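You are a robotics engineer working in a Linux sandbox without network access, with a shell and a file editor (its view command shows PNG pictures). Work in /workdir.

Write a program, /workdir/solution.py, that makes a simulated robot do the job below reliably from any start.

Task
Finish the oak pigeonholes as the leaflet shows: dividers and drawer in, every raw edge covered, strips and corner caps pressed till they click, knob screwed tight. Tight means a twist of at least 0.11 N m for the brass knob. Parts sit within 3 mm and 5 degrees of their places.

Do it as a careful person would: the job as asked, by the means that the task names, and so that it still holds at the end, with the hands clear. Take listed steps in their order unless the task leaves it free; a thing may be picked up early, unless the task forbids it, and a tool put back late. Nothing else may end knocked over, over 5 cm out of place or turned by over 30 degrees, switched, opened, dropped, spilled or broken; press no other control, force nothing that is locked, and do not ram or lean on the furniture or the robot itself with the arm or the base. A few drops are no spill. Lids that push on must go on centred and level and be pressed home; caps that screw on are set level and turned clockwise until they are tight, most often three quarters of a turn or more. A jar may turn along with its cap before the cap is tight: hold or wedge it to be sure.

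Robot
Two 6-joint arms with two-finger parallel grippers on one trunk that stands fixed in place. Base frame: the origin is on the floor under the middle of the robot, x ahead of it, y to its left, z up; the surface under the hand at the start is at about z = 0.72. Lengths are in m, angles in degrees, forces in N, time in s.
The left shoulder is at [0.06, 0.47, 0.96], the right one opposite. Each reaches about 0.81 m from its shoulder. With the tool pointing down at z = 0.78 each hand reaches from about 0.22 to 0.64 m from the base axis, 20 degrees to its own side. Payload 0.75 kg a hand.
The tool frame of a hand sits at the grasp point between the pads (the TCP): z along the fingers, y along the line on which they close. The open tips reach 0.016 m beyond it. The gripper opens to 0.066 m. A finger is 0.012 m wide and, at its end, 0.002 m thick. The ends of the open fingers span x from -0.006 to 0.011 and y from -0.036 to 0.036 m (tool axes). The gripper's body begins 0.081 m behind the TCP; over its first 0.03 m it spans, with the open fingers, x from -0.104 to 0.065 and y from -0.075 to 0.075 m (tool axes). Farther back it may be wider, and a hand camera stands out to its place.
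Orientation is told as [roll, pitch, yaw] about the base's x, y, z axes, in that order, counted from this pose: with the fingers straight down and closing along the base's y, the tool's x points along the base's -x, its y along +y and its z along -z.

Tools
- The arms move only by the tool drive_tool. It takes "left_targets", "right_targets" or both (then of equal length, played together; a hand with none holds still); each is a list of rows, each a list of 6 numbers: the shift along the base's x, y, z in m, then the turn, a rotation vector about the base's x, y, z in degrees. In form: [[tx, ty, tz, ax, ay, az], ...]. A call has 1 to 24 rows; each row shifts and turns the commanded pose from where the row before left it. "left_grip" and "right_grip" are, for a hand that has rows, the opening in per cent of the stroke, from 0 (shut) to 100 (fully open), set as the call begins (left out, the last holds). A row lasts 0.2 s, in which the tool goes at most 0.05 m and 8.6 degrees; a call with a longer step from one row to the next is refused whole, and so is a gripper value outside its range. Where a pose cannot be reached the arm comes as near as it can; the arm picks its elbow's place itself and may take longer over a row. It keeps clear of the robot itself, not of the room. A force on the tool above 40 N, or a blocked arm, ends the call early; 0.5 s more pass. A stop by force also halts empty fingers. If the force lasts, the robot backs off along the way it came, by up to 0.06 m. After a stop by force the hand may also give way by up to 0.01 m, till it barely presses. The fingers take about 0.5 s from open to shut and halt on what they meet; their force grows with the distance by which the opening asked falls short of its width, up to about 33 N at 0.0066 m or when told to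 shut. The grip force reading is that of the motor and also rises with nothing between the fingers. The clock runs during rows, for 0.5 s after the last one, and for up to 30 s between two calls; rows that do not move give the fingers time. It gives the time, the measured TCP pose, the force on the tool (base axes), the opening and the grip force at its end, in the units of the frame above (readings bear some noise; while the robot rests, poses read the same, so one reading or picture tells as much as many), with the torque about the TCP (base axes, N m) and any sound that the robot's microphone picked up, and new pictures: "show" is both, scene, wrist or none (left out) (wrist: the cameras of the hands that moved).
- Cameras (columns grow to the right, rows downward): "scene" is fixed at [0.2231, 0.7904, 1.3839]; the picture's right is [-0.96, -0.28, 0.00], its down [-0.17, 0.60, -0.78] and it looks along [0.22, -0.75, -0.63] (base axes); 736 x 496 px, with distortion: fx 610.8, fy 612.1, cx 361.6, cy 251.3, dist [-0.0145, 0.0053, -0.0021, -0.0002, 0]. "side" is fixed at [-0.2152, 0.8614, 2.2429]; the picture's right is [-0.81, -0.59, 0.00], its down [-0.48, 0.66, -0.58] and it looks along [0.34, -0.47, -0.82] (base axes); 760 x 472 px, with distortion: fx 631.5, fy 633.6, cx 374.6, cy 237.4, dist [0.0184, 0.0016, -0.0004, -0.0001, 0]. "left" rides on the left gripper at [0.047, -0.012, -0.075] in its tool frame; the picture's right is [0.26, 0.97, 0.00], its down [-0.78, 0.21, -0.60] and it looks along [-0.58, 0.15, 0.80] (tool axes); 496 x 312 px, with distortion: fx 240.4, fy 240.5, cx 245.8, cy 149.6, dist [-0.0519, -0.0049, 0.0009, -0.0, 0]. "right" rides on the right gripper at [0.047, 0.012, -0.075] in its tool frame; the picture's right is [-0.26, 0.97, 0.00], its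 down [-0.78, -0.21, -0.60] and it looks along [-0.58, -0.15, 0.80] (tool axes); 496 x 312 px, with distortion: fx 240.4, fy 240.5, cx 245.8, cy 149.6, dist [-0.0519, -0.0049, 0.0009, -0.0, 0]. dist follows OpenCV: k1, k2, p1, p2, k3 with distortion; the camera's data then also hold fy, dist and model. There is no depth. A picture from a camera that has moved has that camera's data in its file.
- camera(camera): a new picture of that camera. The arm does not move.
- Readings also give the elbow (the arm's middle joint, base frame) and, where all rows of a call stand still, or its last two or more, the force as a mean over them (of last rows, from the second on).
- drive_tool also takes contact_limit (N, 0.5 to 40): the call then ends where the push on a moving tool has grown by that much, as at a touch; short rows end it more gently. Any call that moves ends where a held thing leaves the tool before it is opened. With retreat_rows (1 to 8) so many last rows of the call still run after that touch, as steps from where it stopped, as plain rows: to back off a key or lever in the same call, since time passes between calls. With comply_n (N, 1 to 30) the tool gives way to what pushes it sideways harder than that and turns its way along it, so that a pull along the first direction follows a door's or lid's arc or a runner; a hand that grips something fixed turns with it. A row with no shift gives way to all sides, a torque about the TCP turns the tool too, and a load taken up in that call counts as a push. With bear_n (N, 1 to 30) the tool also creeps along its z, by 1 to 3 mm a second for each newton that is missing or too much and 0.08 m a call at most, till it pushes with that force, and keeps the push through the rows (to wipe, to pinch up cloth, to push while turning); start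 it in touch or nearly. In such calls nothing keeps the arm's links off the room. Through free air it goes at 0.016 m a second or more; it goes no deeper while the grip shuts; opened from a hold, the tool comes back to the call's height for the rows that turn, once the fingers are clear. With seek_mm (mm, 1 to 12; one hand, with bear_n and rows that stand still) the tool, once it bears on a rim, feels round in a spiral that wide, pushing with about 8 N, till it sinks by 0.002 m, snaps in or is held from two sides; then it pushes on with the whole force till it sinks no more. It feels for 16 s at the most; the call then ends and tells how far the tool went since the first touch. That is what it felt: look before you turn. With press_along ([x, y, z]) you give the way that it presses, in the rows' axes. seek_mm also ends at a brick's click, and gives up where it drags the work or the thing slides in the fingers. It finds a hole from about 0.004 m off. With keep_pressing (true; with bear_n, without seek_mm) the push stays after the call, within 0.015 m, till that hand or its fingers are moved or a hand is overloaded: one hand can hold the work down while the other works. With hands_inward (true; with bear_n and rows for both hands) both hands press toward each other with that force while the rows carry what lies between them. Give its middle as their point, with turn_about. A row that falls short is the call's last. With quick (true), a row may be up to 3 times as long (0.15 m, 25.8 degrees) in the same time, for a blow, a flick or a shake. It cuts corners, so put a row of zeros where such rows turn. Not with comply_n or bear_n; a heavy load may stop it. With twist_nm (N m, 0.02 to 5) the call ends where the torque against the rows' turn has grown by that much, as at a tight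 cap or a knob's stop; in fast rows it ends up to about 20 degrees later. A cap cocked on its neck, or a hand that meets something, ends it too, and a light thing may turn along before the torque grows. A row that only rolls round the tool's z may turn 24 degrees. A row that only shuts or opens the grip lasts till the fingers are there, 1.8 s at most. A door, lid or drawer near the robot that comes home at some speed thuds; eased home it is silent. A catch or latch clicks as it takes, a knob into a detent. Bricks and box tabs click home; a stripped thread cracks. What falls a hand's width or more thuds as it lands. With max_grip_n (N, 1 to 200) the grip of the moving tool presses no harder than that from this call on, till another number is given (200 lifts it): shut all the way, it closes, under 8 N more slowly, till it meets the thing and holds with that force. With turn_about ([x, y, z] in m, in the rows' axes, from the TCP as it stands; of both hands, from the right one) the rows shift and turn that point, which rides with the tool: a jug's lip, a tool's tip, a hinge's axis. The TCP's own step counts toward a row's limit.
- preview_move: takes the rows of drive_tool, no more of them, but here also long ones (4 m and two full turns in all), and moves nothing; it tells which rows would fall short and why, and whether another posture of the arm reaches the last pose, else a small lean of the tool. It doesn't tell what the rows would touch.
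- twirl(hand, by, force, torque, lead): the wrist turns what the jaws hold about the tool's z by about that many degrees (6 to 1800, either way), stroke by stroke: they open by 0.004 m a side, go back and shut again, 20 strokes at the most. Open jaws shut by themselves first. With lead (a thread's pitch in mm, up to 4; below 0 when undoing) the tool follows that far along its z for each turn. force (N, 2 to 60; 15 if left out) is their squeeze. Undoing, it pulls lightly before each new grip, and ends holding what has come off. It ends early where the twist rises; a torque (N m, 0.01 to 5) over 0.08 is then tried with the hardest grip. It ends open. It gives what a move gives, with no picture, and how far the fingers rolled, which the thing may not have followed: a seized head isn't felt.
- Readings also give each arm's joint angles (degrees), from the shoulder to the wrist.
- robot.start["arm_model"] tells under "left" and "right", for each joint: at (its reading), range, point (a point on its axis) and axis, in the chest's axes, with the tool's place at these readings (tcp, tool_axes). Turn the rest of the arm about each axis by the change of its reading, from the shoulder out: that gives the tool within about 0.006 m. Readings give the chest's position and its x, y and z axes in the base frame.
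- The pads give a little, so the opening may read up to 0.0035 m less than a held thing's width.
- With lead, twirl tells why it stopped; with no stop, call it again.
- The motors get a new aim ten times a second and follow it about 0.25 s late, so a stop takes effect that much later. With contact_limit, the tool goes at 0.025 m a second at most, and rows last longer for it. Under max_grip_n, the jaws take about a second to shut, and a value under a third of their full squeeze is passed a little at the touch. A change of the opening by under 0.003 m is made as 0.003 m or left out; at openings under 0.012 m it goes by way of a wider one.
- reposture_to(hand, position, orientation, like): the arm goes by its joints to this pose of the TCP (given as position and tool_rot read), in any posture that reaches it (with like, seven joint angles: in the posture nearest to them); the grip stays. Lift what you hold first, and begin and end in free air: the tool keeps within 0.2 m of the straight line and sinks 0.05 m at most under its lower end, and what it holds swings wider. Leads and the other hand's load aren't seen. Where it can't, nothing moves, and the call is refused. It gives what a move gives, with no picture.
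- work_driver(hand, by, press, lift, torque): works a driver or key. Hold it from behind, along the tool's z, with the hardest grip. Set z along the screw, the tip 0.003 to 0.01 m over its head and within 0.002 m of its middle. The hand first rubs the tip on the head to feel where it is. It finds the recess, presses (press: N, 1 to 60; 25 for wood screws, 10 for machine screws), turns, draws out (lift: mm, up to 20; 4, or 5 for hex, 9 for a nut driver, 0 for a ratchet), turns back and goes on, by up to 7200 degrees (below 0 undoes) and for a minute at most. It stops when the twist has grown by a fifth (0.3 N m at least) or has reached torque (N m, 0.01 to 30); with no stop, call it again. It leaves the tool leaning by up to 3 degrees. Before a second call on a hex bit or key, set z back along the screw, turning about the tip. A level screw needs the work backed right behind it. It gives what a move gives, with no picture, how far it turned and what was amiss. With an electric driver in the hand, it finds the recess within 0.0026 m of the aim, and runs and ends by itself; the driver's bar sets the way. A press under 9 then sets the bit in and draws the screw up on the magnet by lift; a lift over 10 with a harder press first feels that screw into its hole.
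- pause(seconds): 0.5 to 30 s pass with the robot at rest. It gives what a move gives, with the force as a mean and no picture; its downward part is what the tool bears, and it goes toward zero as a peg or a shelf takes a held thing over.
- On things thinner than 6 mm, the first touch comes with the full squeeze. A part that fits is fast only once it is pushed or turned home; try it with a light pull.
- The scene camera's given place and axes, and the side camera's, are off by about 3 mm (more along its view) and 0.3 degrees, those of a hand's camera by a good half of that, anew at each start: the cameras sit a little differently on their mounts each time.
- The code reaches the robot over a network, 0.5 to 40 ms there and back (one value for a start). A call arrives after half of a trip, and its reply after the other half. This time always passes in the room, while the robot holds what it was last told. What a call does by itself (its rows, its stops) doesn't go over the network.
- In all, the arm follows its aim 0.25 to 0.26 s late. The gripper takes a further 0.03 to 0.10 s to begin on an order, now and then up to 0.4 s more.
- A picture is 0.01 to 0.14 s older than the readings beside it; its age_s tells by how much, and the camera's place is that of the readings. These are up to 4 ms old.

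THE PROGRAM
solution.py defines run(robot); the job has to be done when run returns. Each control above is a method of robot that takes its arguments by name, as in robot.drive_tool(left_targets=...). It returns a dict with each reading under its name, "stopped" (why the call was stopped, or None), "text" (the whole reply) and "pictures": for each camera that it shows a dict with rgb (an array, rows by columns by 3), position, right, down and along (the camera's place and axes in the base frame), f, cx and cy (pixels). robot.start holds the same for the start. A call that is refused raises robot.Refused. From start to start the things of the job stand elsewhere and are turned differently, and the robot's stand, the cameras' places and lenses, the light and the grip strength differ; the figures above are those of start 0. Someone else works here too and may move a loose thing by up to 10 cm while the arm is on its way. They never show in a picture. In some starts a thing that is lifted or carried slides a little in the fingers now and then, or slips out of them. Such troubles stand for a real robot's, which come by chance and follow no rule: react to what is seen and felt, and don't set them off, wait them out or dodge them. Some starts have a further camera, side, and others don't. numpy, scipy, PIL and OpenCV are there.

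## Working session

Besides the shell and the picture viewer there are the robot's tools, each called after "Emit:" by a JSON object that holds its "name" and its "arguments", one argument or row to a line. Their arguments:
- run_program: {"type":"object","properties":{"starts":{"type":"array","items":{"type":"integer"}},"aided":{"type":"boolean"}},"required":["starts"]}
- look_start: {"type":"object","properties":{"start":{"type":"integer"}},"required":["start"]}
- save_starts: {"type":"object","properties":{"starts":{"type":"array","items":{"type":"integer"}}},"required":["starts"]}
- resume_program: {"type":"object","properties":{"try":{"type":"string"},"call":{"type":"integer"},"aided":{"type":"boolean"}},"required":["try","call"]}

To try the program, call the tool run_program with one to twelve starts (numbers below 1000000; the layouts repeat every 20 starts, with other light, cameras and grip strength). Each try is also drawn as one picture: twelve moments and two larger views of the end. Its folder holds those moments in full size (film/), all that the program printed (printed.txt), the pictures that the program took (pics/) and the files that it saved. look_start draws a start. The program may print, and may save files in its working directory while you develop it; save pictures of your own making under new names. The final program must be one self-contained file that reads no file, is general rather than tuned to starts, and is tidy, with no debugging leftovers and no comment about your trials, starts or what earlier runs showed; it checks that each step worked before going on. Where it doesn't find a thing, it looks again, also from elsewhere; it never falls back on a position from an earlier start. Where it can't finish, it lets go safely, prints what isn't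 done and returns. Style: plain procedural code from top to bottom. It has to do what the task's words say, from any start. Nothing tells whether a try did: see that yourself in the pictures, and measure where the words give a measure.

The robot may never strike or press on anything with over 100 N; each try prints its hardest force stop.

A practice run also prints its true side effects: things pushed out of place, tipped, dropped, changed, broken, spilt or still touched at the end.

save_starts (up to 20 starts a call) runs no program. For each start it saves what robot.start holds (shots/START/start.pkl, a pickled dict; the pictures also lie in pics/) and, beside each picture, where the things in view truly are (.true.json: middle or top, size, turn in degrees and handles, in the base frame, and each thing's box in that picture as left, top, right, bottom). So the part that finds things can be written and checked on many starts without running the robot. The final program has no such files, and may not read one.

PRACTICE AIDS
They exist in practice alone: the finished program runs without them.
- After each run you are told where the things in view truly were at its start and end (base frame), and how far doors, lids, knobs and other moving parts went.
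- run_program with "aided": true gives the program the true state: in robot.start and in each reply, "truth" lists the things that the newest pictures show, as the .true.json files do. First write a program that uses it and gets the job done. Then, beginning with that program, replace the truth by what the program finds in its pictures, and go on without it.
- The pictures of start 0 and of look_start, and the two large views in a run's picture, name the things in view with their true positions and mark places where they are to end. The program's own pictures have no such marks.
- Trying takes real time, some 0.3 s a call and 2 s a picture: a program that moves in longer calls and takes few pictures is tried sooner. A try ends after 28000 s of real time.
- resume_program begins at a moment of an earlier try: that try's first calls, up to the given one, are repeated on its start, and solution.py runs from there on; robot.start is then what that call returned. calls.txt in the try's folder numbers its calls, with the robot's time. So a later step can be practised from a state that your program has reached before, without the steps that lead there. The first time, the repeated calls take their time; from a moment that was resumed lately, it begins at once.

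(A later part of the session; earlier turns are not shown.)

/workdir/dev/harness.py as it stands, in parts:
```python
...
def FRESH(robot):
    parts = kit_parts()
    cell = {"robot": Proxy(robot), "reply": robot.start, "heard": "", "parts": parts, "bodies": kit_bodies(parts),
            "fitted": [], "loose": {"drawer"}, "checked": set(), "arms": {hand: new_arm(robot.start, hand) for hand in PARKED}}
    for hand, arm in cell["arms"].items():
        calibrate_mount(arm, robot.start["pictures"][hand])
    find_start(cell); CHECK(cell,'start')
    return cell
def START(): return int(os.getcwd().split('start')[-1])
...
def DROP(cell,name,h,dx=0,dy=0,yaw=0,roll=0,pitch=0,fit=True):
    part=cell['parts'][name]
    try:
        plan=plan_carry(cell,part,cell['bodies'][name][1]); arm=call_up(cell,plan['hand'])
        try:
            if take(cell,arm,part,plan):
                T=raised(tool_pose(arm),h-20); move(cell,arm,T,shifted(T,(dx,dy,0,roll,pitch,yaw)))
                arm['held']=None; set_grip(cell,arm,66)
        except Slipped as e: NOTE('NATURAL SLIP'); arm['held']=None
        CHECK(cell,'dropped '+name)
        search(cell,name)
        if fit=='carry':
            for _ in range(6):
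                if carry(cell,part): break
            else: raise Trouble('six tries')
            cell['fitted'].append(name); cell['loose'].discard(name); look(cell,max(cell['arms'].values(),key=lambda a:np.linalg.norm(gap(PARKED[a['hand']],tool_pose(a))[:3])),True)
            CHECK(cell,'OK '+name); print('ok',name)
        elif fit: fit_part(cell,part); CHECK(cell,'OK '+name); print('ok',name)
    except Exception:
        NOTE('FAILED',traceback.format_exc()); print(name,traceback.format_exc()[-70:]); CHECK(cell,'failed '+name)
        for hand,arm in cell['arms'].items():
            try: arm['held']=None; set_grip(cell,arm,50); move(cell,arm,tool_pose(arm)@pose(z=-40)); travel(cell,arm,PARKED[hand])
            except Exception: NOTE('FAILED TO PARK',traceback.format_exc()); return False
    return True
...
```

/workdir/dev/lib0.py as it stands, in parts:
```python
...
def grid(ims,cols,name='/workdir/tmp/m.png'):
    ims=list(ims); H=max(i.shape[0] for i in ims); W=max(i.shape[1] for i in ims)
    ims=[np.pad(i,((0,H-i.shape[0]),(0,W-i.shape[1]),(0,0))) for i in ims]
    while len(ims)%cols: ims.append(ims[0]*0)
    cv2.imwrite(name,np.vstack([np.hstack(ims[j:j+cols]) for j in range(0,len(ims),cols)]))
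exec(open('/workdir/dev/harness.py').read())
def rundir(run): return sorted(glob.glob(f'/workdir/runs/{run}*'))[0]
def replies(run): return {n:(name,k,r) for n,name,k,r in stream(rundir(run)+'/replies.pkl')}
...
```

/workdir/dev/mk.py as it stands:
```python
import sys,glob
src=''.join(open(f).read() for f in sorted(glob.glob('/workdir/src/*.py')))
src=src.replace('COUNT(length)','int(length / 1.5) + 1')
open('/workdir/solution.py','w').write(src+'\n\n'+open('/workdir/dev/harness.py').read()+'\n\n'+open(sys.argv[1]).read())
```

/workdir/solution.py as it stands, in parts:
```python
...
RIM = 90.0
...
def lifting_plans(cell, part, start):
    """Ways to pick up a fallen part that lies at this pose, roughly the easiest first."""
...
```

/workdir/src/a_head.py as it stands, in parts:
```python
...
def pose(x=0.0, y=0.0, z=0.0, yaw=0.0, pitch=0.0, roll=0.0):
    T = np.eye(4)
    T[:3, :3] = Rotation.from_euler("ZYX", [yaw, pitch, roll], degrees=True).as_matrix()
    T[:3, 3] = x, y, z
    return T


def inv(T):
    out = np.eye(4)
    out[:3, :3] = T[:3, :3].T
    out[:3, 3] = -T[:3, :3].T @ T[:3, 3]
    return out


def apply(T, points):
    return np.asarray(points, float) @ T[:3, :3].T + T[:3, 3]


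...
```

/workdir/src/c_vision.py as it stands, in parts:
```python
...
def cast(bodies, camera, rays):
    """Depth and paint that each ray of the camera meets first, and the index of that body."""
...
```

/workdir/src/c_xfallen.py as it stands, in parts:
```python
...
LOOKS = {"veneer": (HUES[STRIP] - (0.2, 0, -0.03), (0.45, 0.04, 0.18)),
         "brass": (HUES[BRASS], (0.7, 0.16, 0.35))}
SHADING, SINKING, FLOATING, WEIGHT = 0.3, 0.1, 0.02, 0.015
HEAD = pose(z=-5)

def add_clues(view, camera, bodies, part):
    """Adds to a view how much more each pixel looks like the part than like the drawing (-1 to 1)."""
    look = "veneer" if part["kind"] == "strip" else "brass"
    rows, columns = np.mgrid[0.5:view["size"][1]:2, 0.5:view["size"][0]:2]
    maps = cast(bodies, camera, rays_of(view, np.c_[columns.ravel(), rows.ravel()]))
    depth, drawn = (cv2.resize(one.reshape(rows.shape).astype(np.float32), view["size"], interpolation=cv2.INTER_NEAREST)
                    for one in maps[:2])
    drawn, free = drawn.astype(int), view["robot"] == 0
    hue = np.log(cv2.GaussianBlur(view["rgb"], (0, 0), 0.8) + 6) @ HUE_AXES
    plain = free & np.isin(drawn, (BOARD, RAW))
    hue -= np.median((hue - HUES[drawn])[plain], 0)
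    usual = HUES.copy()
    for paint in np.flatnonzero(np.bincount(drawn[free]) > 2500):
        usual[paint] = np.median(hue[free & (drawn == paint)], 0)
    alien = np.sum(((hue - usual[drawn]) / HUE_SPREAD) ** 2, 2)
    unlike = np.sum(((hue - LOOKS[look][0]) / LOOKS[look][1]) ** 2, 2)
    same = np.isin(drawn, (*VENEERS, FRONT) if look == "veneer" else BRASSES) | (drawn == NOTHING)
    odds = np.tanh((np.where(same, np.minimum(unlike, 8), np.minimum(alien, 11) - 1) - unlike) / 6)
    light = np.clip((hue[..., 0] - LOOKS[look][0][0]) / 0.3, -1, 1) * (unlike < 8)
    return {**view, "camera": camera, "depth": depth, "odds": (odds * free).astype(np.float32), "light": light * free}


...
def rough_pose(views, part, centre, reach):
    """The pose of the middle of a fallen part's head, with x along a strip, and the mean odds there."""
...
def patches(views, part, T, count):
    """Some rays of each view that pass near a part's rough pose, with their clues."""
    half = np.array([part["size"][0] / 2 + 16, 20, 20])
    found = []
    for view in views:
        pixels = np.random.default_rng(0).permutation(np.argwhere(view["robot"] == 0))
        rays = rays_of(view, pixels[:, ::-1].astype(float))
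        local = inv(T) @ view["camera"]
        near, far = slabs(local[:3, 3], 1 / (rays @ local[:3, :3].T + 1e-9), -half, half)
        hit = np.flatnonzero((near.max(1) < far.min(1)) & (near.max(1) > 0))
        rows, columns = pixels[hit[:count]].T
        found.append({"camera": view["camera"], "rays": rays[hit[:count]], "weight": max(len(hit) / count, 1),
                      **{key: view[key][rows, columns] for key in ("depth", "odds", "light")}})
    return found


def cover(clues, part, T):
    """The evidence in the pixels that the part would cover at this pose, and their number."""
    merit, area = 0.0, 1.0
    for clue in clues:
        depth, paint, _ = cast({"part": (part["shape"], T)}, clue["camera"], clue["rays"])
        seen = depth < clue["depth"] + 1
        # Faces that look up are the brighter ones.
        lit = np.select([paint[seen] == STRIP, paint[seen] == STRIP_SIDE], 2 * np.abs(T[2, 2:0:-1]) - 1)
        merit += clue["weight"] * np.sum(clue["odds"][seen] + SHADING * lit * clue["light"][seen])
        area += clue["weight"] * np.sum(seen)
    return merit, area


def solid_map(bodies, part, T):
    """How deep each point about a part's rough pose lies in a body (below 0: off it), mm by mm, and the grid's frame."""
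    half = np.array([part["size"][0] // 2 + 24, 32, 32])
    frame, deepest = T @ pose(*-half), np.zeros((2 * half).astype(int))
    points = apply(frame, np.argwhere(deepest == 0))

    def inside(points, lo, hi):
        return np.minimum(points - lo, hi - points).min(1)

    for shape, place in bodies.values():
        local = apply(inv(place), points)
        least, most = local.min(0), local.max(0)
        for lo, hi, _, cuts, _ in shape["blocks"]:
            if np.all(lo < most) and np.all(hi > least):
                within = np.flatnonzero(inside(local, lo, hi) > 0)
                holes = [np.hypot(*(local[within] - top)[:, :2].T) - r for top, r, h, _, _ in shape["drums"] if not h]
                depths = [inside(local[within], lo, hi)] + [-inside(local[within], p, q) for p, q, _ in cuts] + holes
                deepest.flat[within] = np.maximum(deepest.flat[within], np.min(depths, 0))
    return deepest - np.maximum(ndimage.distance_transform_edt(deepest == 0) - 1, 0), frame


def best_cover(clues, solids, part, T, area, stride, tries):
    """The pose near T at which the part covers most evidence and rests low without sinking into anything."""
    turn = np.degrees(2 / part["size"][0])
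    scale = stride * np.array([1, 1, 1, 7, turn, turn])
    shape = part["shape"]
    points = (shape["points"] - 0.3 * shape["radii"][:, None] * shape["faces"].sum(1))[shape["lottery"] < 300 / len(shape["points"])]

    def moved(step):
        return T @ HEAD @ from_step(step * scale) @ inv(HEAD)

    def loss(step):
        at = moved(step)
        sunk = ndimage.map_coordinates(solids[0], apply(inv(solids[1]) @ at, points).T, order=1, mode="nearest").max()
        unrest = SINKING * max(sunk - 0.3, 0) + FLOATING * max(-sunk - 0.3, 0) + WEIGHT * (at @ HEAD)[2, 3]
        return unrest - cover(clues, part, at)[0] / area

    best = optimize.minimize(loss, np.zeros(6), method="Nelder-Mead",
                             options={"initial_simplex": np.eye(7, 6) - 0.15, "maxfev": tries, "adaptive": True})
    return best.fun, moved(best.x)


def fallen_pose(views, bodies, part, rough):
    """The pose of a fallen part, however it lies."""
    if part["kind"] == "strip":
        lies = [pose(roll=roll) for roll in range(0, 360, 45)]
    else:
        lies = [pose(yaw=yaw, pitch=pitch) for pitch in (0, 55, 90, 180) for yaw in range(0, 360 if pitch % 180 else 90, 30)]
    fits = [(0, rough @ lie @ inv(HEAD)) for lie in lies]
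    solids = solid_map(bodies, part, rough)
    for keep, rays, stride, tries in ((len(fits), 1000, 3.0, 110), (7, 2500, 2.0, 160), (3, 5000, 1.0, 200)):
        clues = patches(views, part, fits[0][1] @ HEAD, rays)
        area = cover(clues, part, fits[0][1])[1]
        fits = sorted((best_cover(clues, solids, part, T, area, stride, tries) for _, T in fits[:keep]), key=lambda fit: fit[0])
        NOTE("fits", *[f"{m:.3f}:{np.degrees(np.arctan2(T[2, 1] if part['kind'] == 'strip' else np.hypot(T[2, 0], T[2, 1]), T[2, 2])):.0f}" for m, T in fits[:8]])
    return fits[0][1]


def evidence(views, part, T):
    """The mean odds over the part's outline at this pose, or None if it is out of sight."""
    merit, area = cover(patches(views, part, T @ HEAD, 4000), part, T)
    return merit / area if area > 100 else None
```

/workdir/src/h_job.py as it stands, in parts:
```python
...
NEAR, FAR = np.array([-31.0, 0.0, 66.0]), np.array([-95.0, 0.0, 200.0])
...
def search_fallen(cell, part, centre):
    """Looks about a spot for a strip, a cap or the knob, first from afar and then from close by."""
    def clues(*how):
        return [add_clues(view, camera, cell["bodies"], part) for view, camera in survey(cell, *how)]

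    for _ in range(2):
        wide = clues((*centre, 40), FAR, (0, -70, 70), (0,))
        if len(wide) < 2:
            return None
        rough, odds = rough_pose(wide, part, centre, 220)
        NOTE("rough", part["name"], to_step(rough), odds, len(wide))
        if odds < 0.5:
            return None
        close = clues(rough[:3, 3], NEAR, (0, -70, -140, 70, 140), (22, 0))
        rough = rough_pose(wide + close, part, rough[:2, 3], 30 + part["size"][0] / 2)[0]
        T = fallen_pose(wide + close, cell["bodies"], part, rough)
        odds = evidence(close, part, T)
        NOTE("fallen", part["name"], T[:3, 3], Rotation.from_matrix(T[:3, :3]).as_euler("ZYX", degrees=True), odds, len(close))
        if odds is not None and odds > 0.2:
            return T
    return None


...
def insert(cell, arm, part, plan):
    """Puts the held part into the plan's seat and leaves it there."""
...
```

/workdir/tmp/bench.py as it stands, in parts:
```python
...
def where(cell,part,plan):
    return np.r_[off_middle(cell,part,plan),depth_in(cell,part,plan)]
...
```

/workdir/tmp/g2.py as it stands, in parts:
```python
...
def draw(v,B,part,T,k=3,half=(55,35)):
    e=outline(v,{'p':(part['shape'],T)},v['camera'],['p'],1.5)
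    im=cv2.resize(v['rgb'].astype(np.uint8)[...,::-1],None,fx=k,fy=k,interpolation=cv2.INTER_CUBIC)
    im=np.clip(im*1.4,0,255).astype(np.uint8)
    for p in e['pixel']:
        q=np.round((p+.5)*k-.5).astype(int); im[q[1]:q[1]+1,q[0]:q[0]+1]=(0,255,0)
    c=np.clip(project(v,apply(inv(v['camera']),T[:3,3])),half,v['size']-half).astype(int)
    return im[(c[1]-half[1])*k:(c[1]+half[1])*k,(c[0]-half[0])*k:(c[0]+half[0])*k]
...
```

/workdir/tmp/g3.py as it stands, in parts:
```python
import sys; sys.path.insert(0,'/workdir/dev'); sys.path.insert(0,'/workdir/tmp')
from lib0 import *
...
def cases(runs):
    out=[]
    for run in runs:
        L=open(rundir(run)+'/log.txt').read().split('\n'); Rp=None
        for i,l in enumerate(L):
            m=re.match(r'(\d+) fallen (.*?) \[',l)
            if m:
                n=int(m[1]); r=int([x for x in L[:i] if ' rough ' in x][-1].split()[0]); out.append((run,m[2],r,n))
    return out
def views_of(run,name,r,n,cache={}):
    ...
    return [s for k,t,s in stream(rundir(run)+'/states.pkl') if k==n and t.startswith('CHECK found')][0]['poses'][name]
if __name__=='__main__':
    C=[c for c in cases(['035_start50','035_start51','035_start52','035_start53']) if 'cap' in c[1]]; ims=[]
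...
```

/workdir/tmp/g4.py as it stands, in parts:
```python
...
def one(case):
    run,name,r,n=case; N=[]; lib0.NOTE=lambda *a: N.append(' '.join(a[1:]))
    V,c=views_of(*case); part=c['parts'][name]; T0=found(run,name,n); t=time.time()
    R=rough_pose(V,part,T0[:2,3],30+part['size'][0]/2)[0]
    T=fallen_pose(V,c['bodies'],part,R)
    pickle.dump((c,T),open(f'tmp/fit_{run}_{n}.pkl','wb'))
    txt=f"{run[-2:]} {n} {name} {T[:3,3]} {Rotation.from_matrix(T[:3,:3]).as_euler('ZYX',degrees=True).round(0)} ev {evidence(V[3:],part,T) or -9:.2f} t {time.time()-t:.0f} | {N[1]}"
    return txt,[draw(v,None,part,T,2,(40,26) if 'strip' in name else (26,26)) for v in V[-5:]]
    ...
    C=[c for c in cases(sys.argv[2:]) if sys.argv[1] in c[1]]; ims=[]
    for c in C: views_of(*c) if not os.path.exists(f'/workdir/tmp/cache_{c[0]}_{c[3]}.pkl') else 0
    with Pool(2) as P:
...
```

View /workdir/tmp/m1.png

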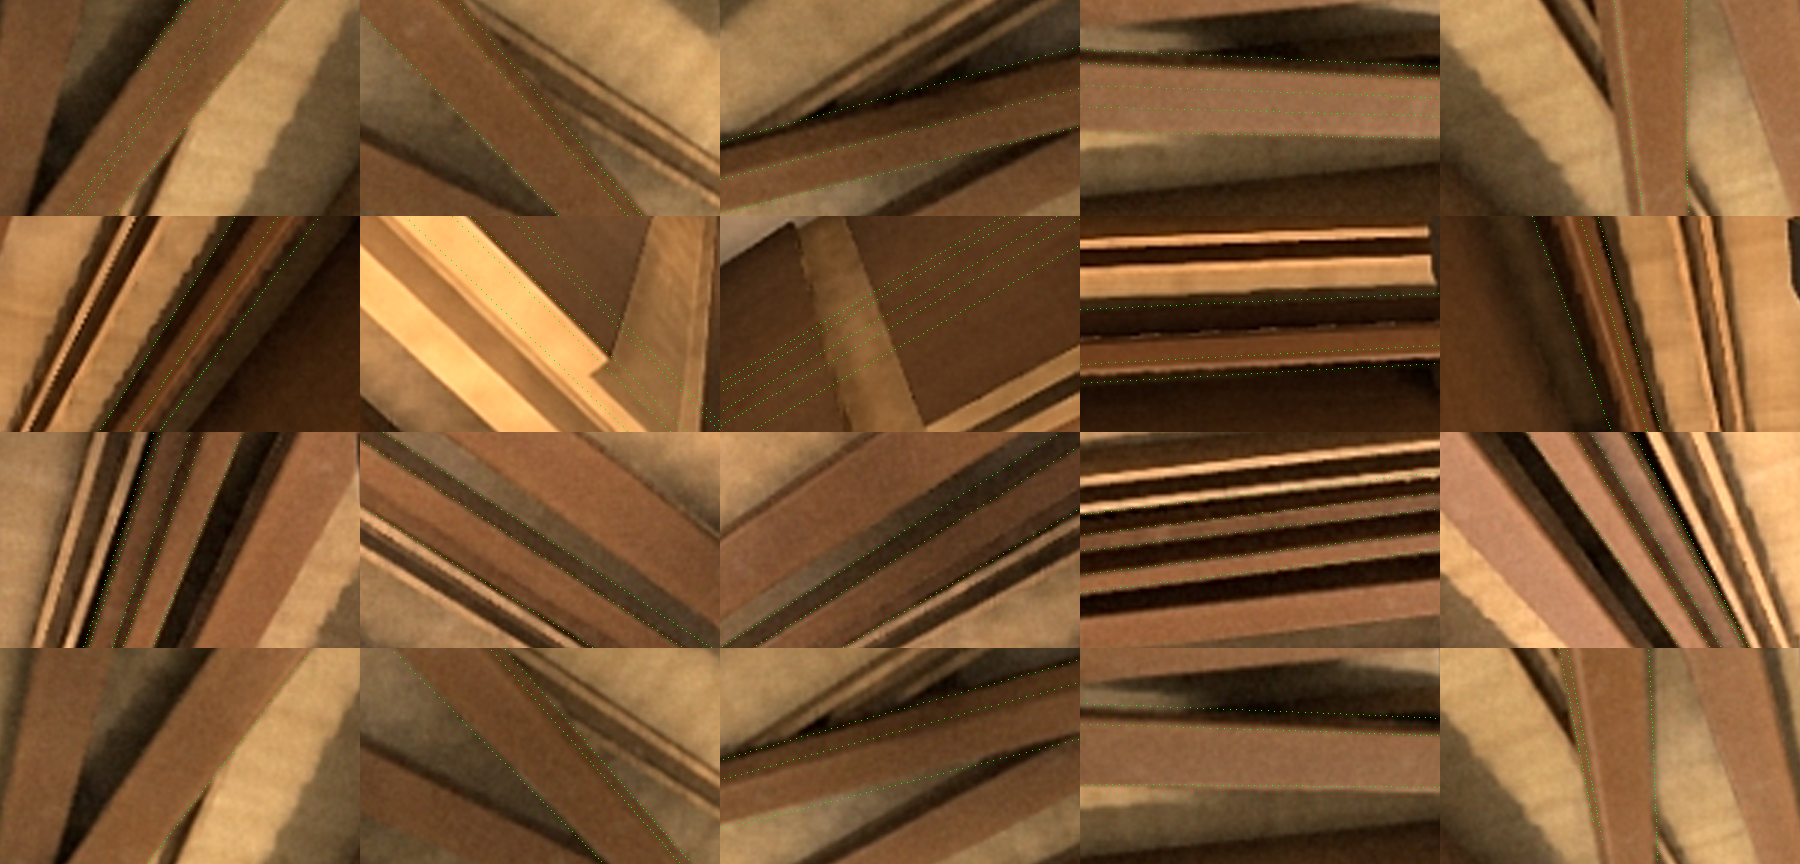

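View /workdir/tmp/m.png

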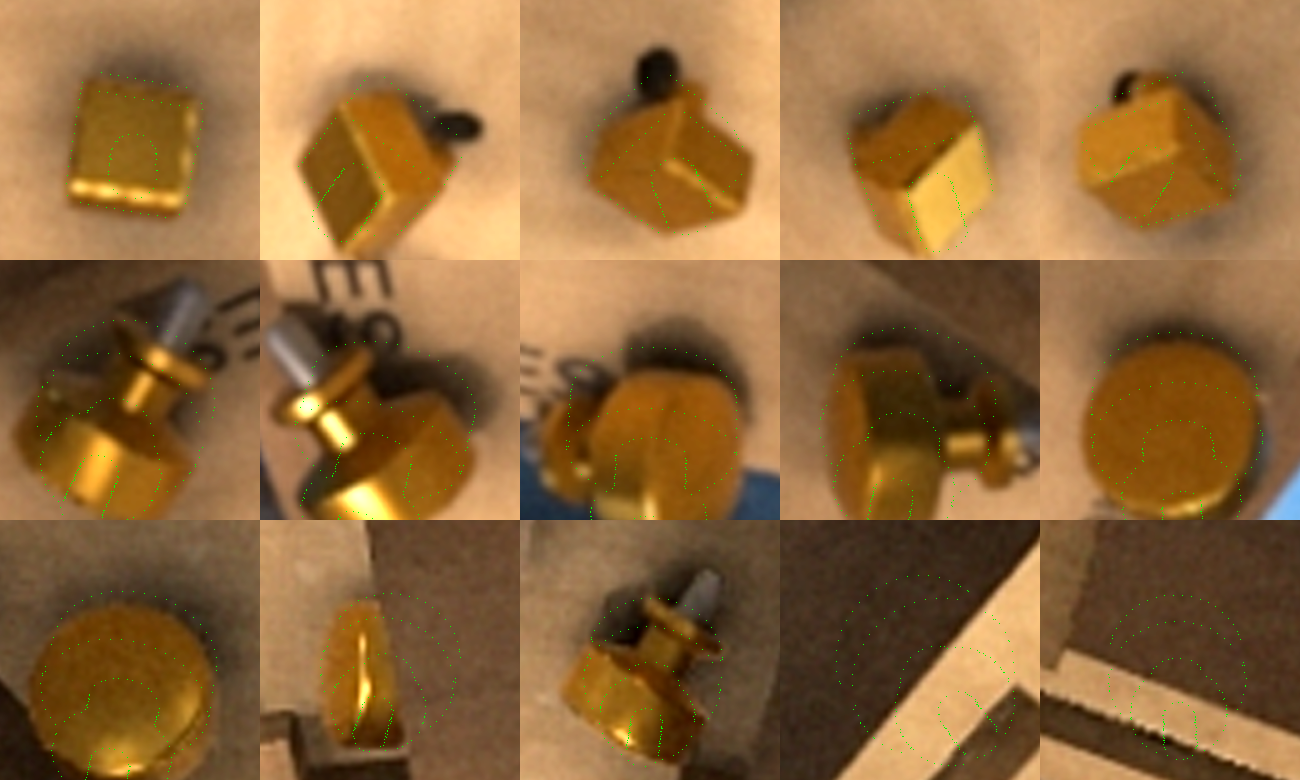

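```bash
cd /workdir; python3 - <<'E'
def sub(f,a,b,n=1):
    s=open(f).read(); assert s.count(a)==1,(f,a,s.count(a))
    open(f,'w').write(s.replace(a,b))
def between(f,a,b,new):
    s=open(f).read(); i=s.index(a); j=s.index(b,i); open(f,'w').write(s[:i]+new+s[j:])
F='src/c_xfallen.py'
sub(F,'''SHADING, SINKING, FLOATING, WEIGHT = 0.3, 0.1, 0.02, 0.015
''','''SHADING, FACETS, SINKING, TOPPLING = 0.35, 0.15, 0.1, 0.035
COMPASS = np.array([pose(yaw=yaw)[:3, 0] for yaw in range(0, 360, 15)])
''')
sub(F,'''    light = np.clip((hue[..., 0] - LOOKS[look][0][0]) / 0.3, -1, 1) * (unlike < 8)
    return {**view, "camera": camera, "depth": depth, "odds": (odds * free).astype(np.float32), "light": light * free}
''','''    return {**view, "camera": camera, "depth": depth, "odds": (odds * free).astype(np.float32), "light": hue[..., 0],
            "alike": free & (unlike < 8)}
''')
sub(F,'''("depth", "odds", "light")''','''("depth", "odds", "light", "alike")''')
between(F,'def cover(','def solid_map(','''def cover(clues, part, T):
    """Sums over the pixels that the part would cover at this pose: their number, their odds and how they fit its faces."""
    blocks = [(lo, hi, np.arange(3), cuts, radius) for lo, hi, _, cuts, radius in part["shape"]["blocks"]]
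    drums = [(top, r, h, (3, 2), rounded) for top, r, h, paints, rounded in part["shape"]["drums"] if GREY not in paints]
    sums = np.array([1.0, 0.0, 0.0])
    for clue in clues:
        depth, face, _ = cast({"part": ({"blocks": blocks, "drums": drums}, T)}, clue["camera"], clue["rays"])
        seen = depth < clue["depth"] + 1
        face, light = face[seen & clue["alike"]], clue["light"][seen & clue["alike"]]
        shading = 0.0
        if len(face) > 20:
            # Each face is evenly lit, and differently from the next.
            shares, light = np.bincount(face) / len(face), light - light.mean()
            explained = np.sum((np.bincount(face, light) / len(face)) ** 2 / (shares + 1e-9)) / (light.var() + 0.01)
            shading = len(face) * (SHADING * explained - FACETS * (1 - shares @ shares))
        sums += clue["weight"] * np.array([seen.sum(), clue["odds"][seen].sum(), shading])
    return sums


''')
between(F,'''    def loss(step):''','''    best = optimize''','''    def loss(step):
        at = moved(step)
        sunk = ndimage.map_coordinates(solids[0], apply(inv(solids[1]) @ at, points).T, order=1, mode="nearest")
        beyond = COMPASS @ (apply(at, points) - (at @ HEAD)[:3, 3]).T > 0
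        unpropped = np.where(beyond, -sunk, 99).min(1).max()
        unrest = SINKING * max(sunk.max() - 0.3, 0) + TOPPLING * max(unpropped - 0.3, 0)
        return unrest - cover(clues, part, at)[1:].sum() / area

''')
sub(F,'''covers most evidence and rests low without sinking into anything."""''','''covers most evidence, propped up on all sides and sunk into nothing."""''')
sub(F,'''area = cover(clues, part, fits[0][1])[1]''','''area = cover(clues, part, fits[0][1])[0]''')
sub(F,'''    merit, area = cover(patches(views, part, T @ HEAD, 4000), part, T)
    return merit / area if area > 100 else None
''','''    area, odds, _ = cover(patches(views, part, T @ HEAD, 4000), part, T)
    return odds / area if area > 100 else None

''')
E
cat > tmp/g6.py <<'E'
import sys; sys.path.insert(0,'/workdir/dev'); sys.path.insert(0,'/workdir/tmp')
from lib0 import *
import lib0
from g2 import draw
from g3 import cases,views_of,found
from multiprocessing import Pool
def one(case):
    run,name,r,n=case; N=[]; lib0.NOTE=lambda *a: N.append(' '.join(a[1:]))
    V,c=views_of(*case); part=c['parts'][name]; t=time.time()
    l=[l for l in open(rundir(run)+'/log.txt') if l.startswith(f'{n} fallen')][0]; T0=np.array(l.split('[')[1].split(']')[0].split(),float)
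    R=rough_pose(V,part,T0[:2],30+part['size'][0]/2)[0]
    T=fallen_pose(V,c['bodies'],part,R)
    pickle.dump((c,T),open(f'tmp/fit_{run}_{n}.pkl','wb'))
    txt=f"{run[-2:]}:{n} {name[-9:]} {T[:3,3].round()} ev {evidence(V[3:],part,T) or -9:.2f} t {time.time()-t:.0f} | {N[1].replace('-0.','')}"
    return txt,[draw(v,None,part,T,2,(40,26) if 'strip' in name else (34,34) if name=='knob' else (26,26)) for v in V[-5:]]
if __name__=='__main__':
    C=[]
    for a in sys.argv[2:]:
        run,_,n=a.partition(':')
        for d in sorted(glob.glob(f'runs/{run}*')): C+=[c for c in cases([d[5:]]) if sys.argv[1] in c[1] and (not n or str(c[3]) in n.split(','))]
    ims=[]
    for c in C: views_of(*c) if not os.path.exists(f'/workdir/tmp/cache_{c[0]}_{c[3]}.pkl') else 0
    with Pool(2) as P:
        for txt,row in P.imap(one,C): print(txt,flush=True); ims+=row+[row[0]*0]*(5-len(row))
    grid(ims,10)
E
OMP_NUM_THREADS=1 timeout 570 python3 tmp/g6.py knob 035 038
```

```text
55:153 knob [-69. 176.  13.] ev 0.78 t 17 | 747:76 746:76 746:76 746:75 745:75 745:74 743:74
57:116 knob [-62. 203.  -0.] ev 0.70 t 18 | 664:179 649:175 647:171 577:73 575:73 575:92 571:71
59:38 knob [-159.  272.   14.] ev 0.61 t 18 | 614:73 614:73 614:73 614:74 613:73 613:73 613:74
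60:40 knob [-77. 220.   0.] ev 0.72 t 18 | 708:178 708:178 707:179 577:86 574:75 564:72 562:73
62:147 knob [-143.  163.    0.] ev 0.69 t 18 | 673:179 672:180 671:179 549:84 548:72 548:72 536:75
```

```bash
cd /workdir; cp tmp/m.png tmp/m1.png; OMP_NUM_THREADS=1 timeout 570 python3 tmp/g6.py cap 035 038
```

```text
50:78 right cap [-103.  387.   12.] ev 0.65 t 17 | 687:59 686:59 686:59 685:60 682:58 679:59 521:120
50:190  left cap [-86. 309. -19.] ev -9.00 t 15 | -15.132:178 -1.910:51 0.779:8 0.781:5 0.789:52 0.790:52 0.800:48
51:107 right cap [-112.  397.   18.] ev 0.67 t 15 | 817:1 817:1 814:1 583:102 574:100 551:45 550:48
51:262  left cap [-115.  305.   10.] ev 0.60 t 16 | 731:1 730:1 730:2 703:176 702:176 699:177 506:64
52:77 right cap [-88. 340.  -0.] ev 0.68 t 16 | 776:177 773:177 771:177 525:60 523:64 522:61 522:60
52:153 right cap [  96. -147.   90.] ev 0.66 t 17 | 723:178 723:178 721:177 499:50 489:67 489:66 477:50
52:227  left cap [-115.  331.    0.] ev 0.66 t 17 | 740:174 740:175 735:176 549:60 543:60 542:60 537:60
53:78 right cap [-99. 357.  -0.] ev 0.64 t 16 | 714:176 714:176 713:176 524:59 518:59 516:61 512:59
53:150  left cap [-142.  302.   -0.] ev 0.57 t 17 | 652:180 652:179 651:179 444:64 440:62 435:61 435:80
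54:41 right cap [-135.  391.    7.] ev 0.62 t 16 | 734:94 732:93 732:92 730:95 730:93 564:86 562:86
54:71 right cap [-130.  389.   11.] ev 0.60 t 17 | 630:60 628:59 625:59 625:60 624:59 621:60 553:121
55:41  left cap [-140.  254.    7.] ev 0.65 t 17 | 742:93 741:93 741:93 739:92 621:85 601:82 584:83
55:76  left cap [-141.  254.    7.] ev 0.66 t 16 | 754:91 753:90 753:91 753:90 627:90 626:89 625:90
55:110  left cap [-141.  253.    7.] ev 0.65 t 16 | 747:92 746:92 746:91 746:91 615:84 604:87 585:77
56:41  left cap [-70. 302. -19.] ev -9.00 t 14 | -14.766:179 970:49 0.779:10 0.781:10 0.784:55 0.784:55 0.801:45
56:61  left cap [-76. 216.  -0.] ev 0.70 t 15 | 749:178 748:177 745:178 517:60 515:61 512:80 492:61
57:42 right cap [-105.  408.   -0.] ev 0.55 t 16 | 643:176 642:178 640:178 452:60 452:61 452:59 450:61
58:42 right cap [-96. 359.   7.] ev 0.65 t 16 | 735:91 734:92 734:92 732:92 730:92 625:85 624:82
59:108  left cap [-145.  293.   -0.] ev 0.60 t 16 | 678:177 675:180 674:178 446:90 441:63 441:65 430:85
60:112 right cap [-114.  404.   -0.] ev 0.62 t 16 | 678:178 677:178 673:177 497:73 495:76 493:60 489:61
61:41 right cap [-77. 295.   7.] ev 0.60 t 17 | 675:91 675:92 674:92 673:91 672:92 567:85 566:86
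62:42  left cap [-90. 269.   8.] ev 0.62 t 16 | 723:91 722:91 722:91 721:91 720:90 720:90 609:87
62:72  left cap [-91. 277.  11.] ev 0.65 t 17 | 655:61 654:61 653:61 652:61 652:61 649:60 648:60
63:127 right cap [-114.  378.   18.] ev 0.66 t 16 | 782:3 782:2 780:3 534:106 527:103 515:43 511:48
64:42  left cap [-94. 280.  -1.] ev 0.55 t 15 | 630:179 630:178 629:179 445:61 441:61 439:87 429:66
65:249  left cap [-109.  294.   18.] ev 0.61 t 14 | 704:3 704:3 701:4 501:111 483:49 481:50 480:47
```

View /workdir/tmp/m1.png

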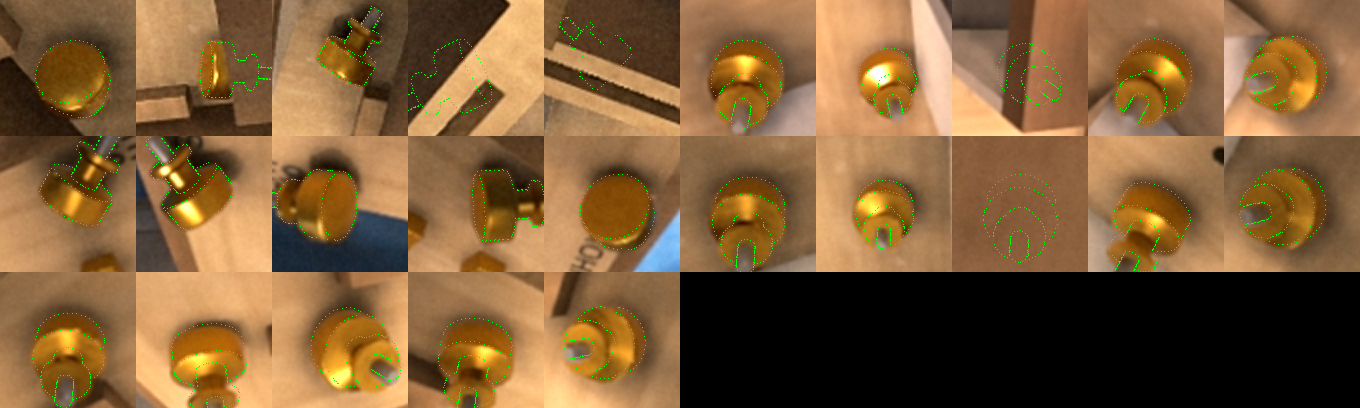

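View /workdir/tmp/m.png

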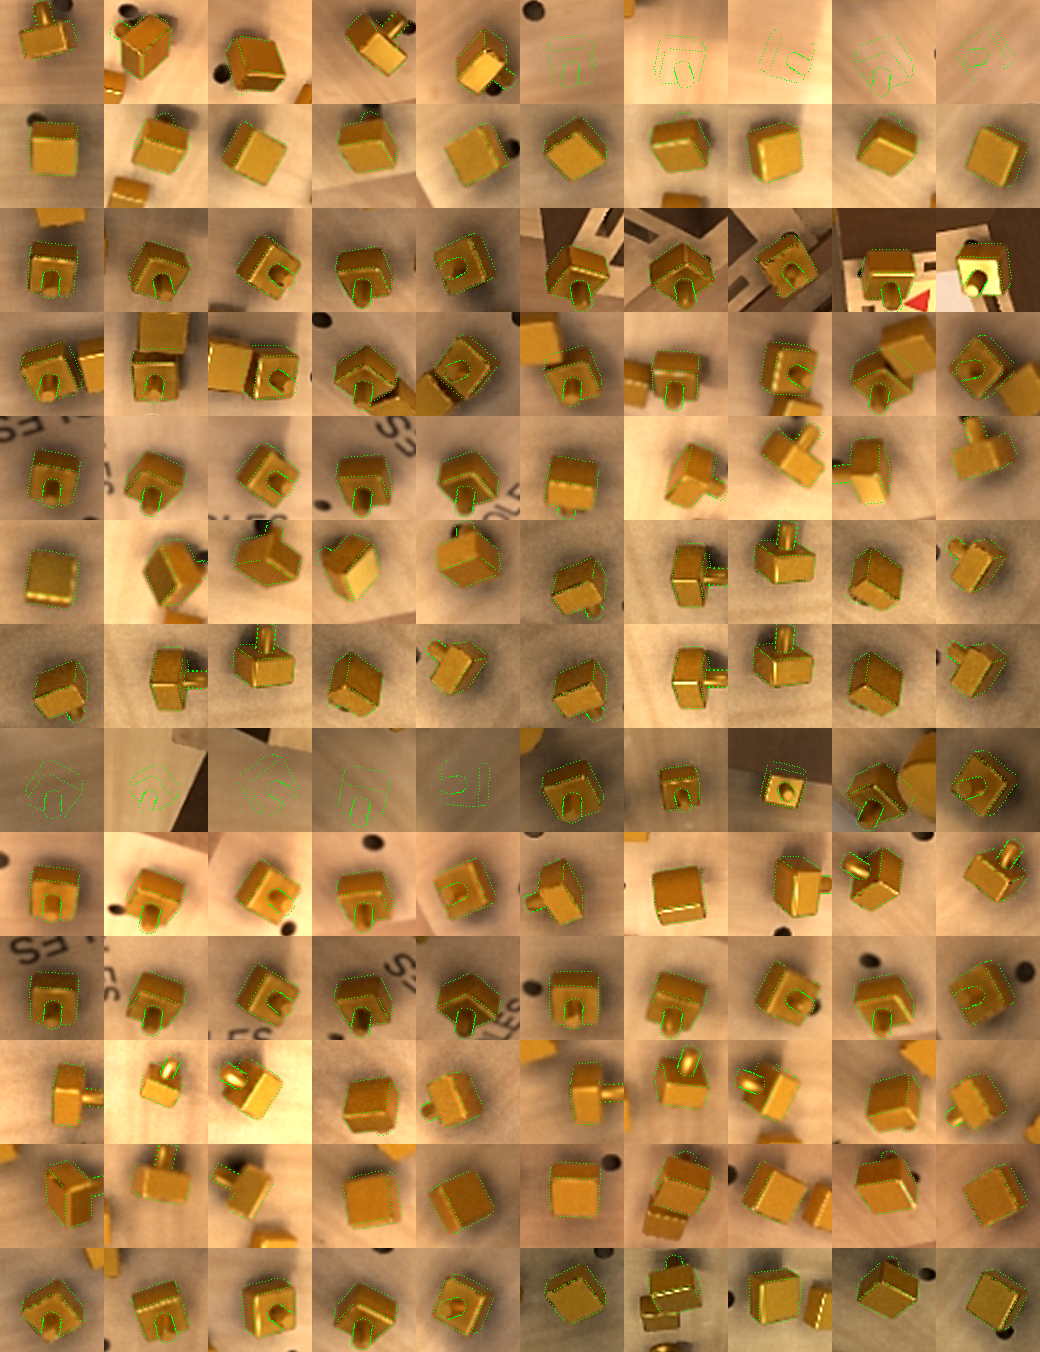

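```bash
cd /workdir; OMP_NUM_THREADS=1 timeout 570 python3 tmp/g6.py strip 035 036 037 038
```

```text
50:38 all strip [ -57. -369.    8.] ev 0.55 t 16 | 659:90 659:90 597:-60 589:-56 582:46 536:177 503:-4
50:151 ear strip [  -3. -184.   14.] ev 0.43 t 17 | 554:3 548:-93 545:19 519:172 510:163 502:-134 498:-39
51:38 all strip [ -54. -421.   12.] ev 0.69 t 17 | 664:-41 658:-29 643:-24 636:79 627:157 627:167 625:6
51:68 all strip [  13. -126.    6.] ev 0.48 t 17 | 084:153 084:150 007:26 0.007:-19 0.040:53 0.093:-18 0.098:-121
51:181 ear strip [  -4. -230.    8.] ev 0.66 t 17 | 775:87 764:87 745:-22 735:-17 647:158 647:165 643:-148
52:38 all strip [ -62. -478.  -10.] ev 0.24 t 16 | 393:-91 384:-76 376:15 370:15 335:-142 330:-142 318:73
52:188 ear strip [  -1. -172.   14.] ev 0.66 t 17 | 642:7 637:45 610:114 608:115 606:-133 603:-150 589:-31
53:38 all strip [ -53. -372.    8.] ev 0.52 t 17 | 667:-91 550:61 548:53 544:13 526:177 517:-44 511:158
53:113 ear strip [  -5. -235.    8.] ev 0.67 t 17 | 778:-86 678:-39 670:-159 658:14 647:76 622:49 534:-120
50:64 all strip [ -67. -370.    7.] ev 0.55 t 16 | 657:-93 606:63 590:-48 548:14 547:177 537:-117 466:124
50:90 all strip [ -81. -369.    8.] ev 0.53 t 16 | 662:91 661:92 609:-60 590:-54 578:48 528:179 518:-6
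53:64 all strip [ -19. -370.    8.] ev 0.62 t 16 | 758:-90 755:-92 754:-94 632:13 625:59 621:60 562:-171
54:135 far strip [ -11. -223.    7.] ev 0.56 t 17 | 668:98 584:-65 560:-176 556:-23 545:-6 536:127 517:-147
54:166 far strip [ -15. -225.    8.] ev 0.52 t 16 | 641:-92 573:67 555:17 552:15 524:155 524:-47 516:174
56:138 der strip [ 110. -345.    6.] ev 0.52 t 14 | 650:88 650:89 490:-79 484:138 465:13 460:-61 455:-143
58:98 der strip [ 118. -393.   -0.] ev 0.66 t 14 | 722:-177 722:-176 720:-177 589:66 585:60 567:-64 538:-87
59:177 ear strip [  -3. -171.    8.] ev 0.57 t 17 | 676:92 676:91 585:134 579:-22 566:-140 558:161 552:-43
59:202 ear strip [ -26. -183.    7.] ev 0.58 t 18 | 595:52 591:-102 590:51 580:-56 571:-64 555:-64 548:176
59:232 ear strip [ -26. -176.   14.] ev 0.50 t 18 | 553:6 507:46 486:-70 485:151 475:-47 471:147 467:176
60:182 far strip [  -5. -218.    8.] ev 0.60 t 18 | 766:-91 766:-90 674:23 646:-179 611:70 606:-134 596:44
60:208 far strip [  -8. -218.    8.] ev 0.62 t 18 | 770:92 769:91 654:-25 643:178 622:-34 616:-68 591:43
61:104 der strip [ 112. -263.    6.] ev 0.63 t 15 | 734:95 732:93 583:-61 582:-158 577:-163 562:147 558:5
63:38 der strip [ 112. -344.    0.] ev 0.62 t 14 | 688:175 688:174 687:175 574:-64 571:-65 566:59 566:60
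65:43 ear strip [  -5. -217.   24.] ev 0.43 t 18 | 513:8 508:28 487:-90 467:-79 448:66 440:173 430:122
65:71 ear strip [  -7. -217.   25.] ev 0.43 t 19 | 507:-28 496:-5 482:87 454:-173 448:-85 446:-126 410:45
65:99 ear strip [  -8. -218.   24.] ev 0.46 t 21 | 552:27 543:27 541:24 534:-89 534:-90 519:-82 493:170
65:127 ear strip [ -11. -216.   25.] ev 0.44 t 21 | 525:-14 519:-26 486:91 484:81 481:79 455:-170 450:-63
65:156 ear strip [  -9. -218.   25.] ev 0.43 t 22 | 512:-28 507:-10 483:88 474:93 470:92 446:-65 444:-170
65:183 ear strip [  -9. -218.   25.] ev 0.42 t 21 | 510:-8 501:-28 481:90 481:91 465:79 448:-169 438:-83
65:211 ear strip [  -8. -219.   26.] ev 0.42 t 21 | 494:11 486:29 475:-87 466:-89 461:-80 438:172 433:63
```

View /workdir/tmp/m.png

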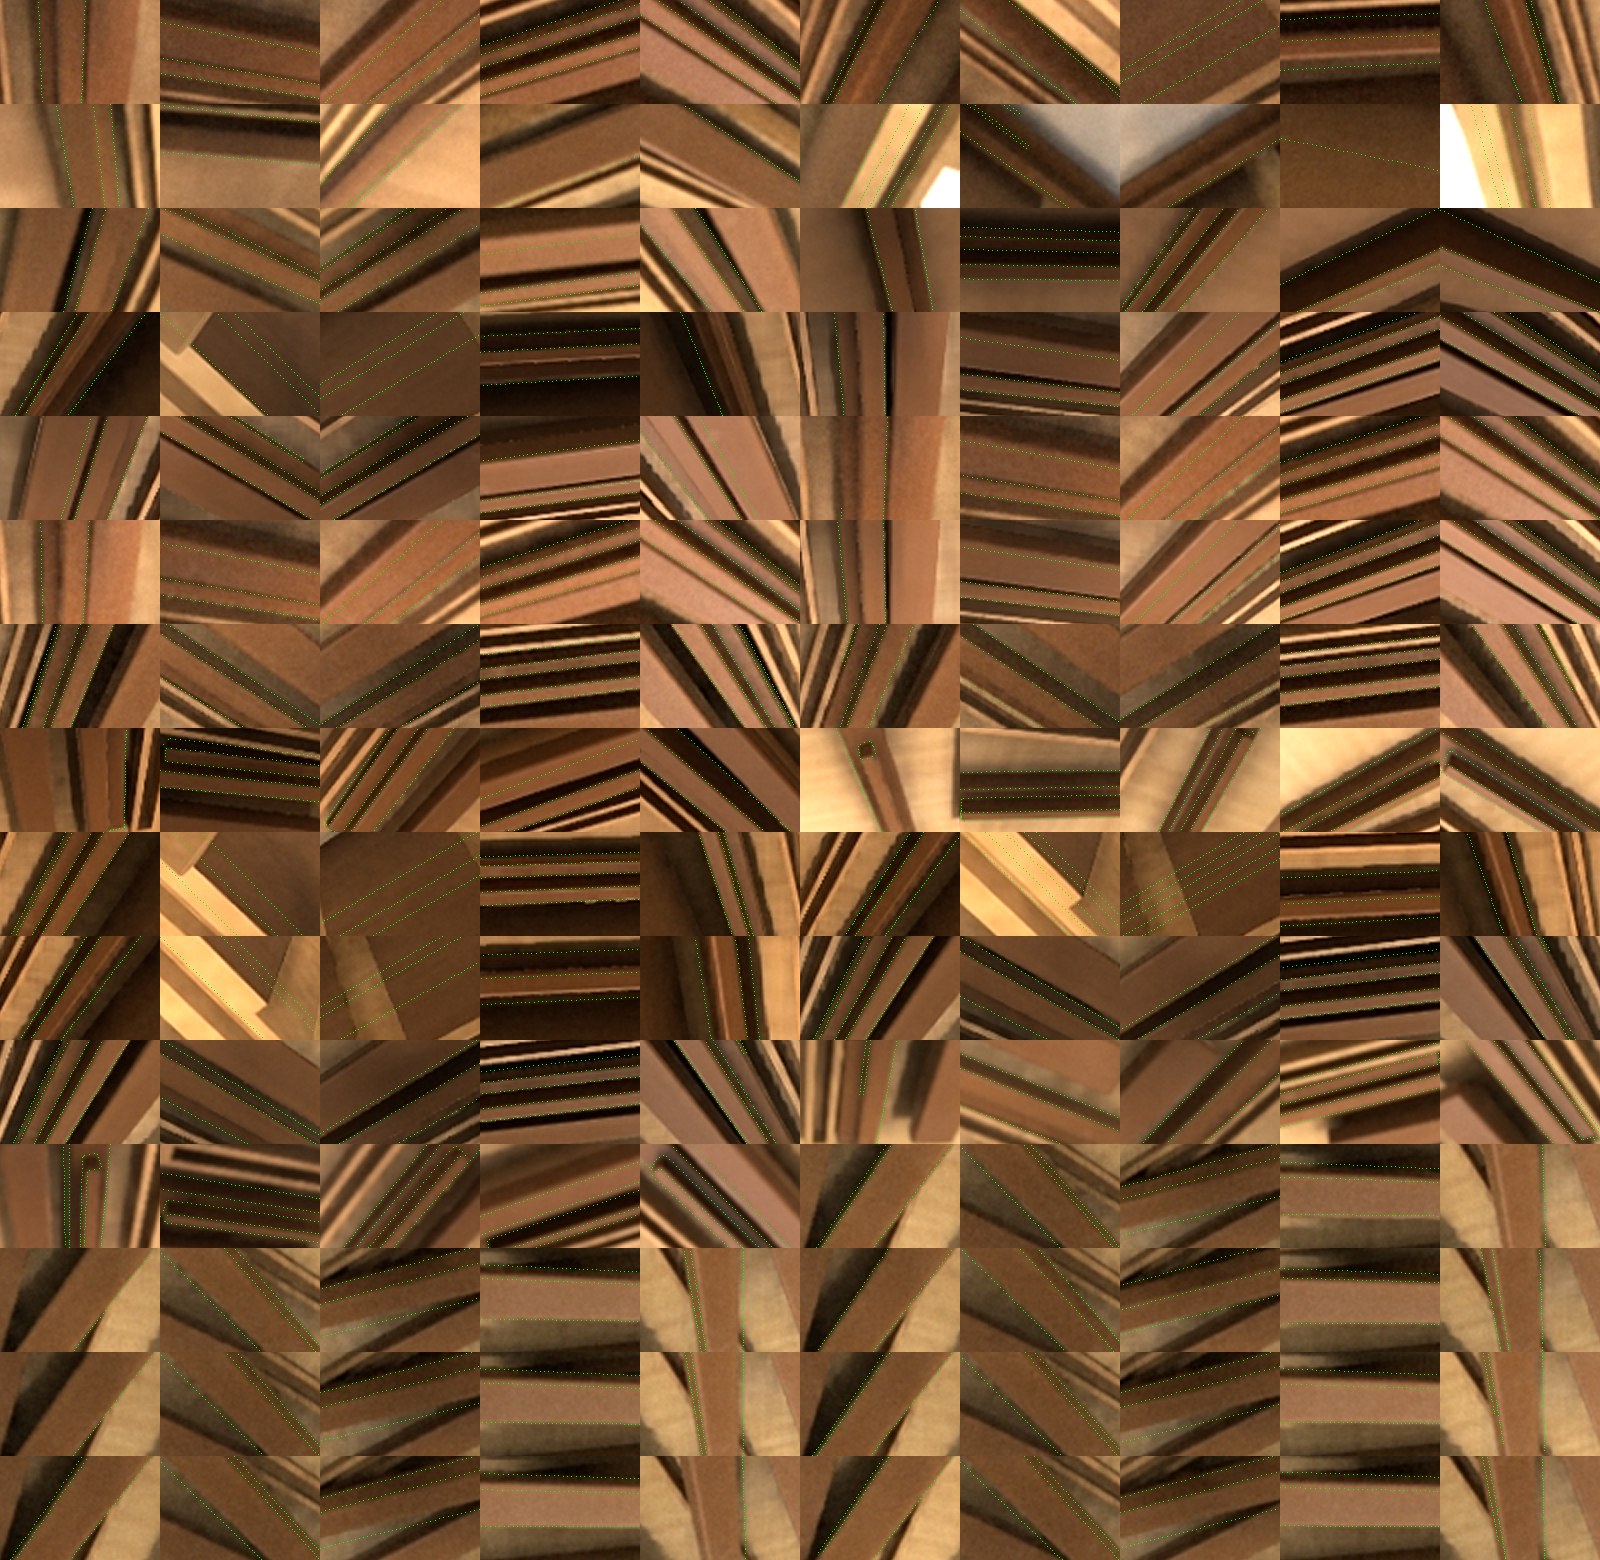

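```bash
cd /workdir; python3 - <<'E'
def sub(f,a,b,n=1):
    s=open(f).read(); assert s.count(a)==1,(f,a,s.count(a))
    open(f,'w').write(s.replace(a,b))
H='src/h_job.py'
sub(H,'''        close = clues(rough[:3, 3], NEAR, (0, -70, -140, 70, 140), (22, 0))
''','''        close = clues(rough[:3, 3], NEAR, (0, -70, -140, 70, 140), (22, 0))
        if part["size"][0] > 100:
            ends = apply(rough, [(side * (part["size"][0] / 2 - 12), 0, 0) for side in (-1, 1)])
            close += clues(ends[ends[:, 0].argmin()], NEAR, (110, 0, -110), (22, 0))
''')
sub('dev/harness.py','''cell['bodies'][name][1]); arm''','''cell['bodies'][name][1]) or next(lifting_plans(cell,part,cell['bodies'][name][1])); arm''')
E
cat > tmp/k4.py <<'E'
def run(robot):
    cell=FRESH(robot); r=np.random.default_rng(START()); P=cell['parts']; k=START()%12
    cap=['far right cap','knob','far left cap','near left cap','knob','near right cap'][(k+k//6)%6]
    s1=['far strip','near strip','left upright strip','near strip','far strip','right divider strip'][k%6]
    s2=['left wall strip','right wall strip','right upright strip','left divider strip','middle divider strip','left wall strip','right wall strip'][k%7]
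    mate=[n for n in P if P[n]['size']==P[s2]['size'] and n not in(s1,s2)][0]
    if s1!='far strip': P[s1]['home']=pose(-102,0,98,90)
    P[s2]['home']=pose(0,142.45,98); P[mate]['home']=pose(0,-142.45,98)
    if cap=='knob': P[cap]['home']=pose(-102,-142.45,RIM+21.5)
    for n in list(P):
        if P[n]['kind']=='strip' and n not in(s1,s2,mate) and not(s1=='far strip' and n=='near strip'): del P[n]
    for name in r.permutation([cap,s1,s2]):
        name=str(name); h=r.uniform(80,130)
        if 'strip' not in name: ok=DROP(cell,name,h,r.uniform(0,10),r.uniform(-20,5),r.uniform(-20,20),r.uniform(-15,15),r.uniform(-10,10),'carry')
        else: ok=DROP(cell,name,h,0,r.uniform(-8,18),r.uniform(-4,4),r.uniform(-15,15),r.uniform(-6,6),'carry')
        if not ok: break
E
python3 dev/mk.py tmp/k4.py; python3 -m pyflakes solution.py 2>&1 | head; python3 -c "import ast;ast.parse(open('solution.py').read())"
```

```text
python3.13: No module named pyflakes
```

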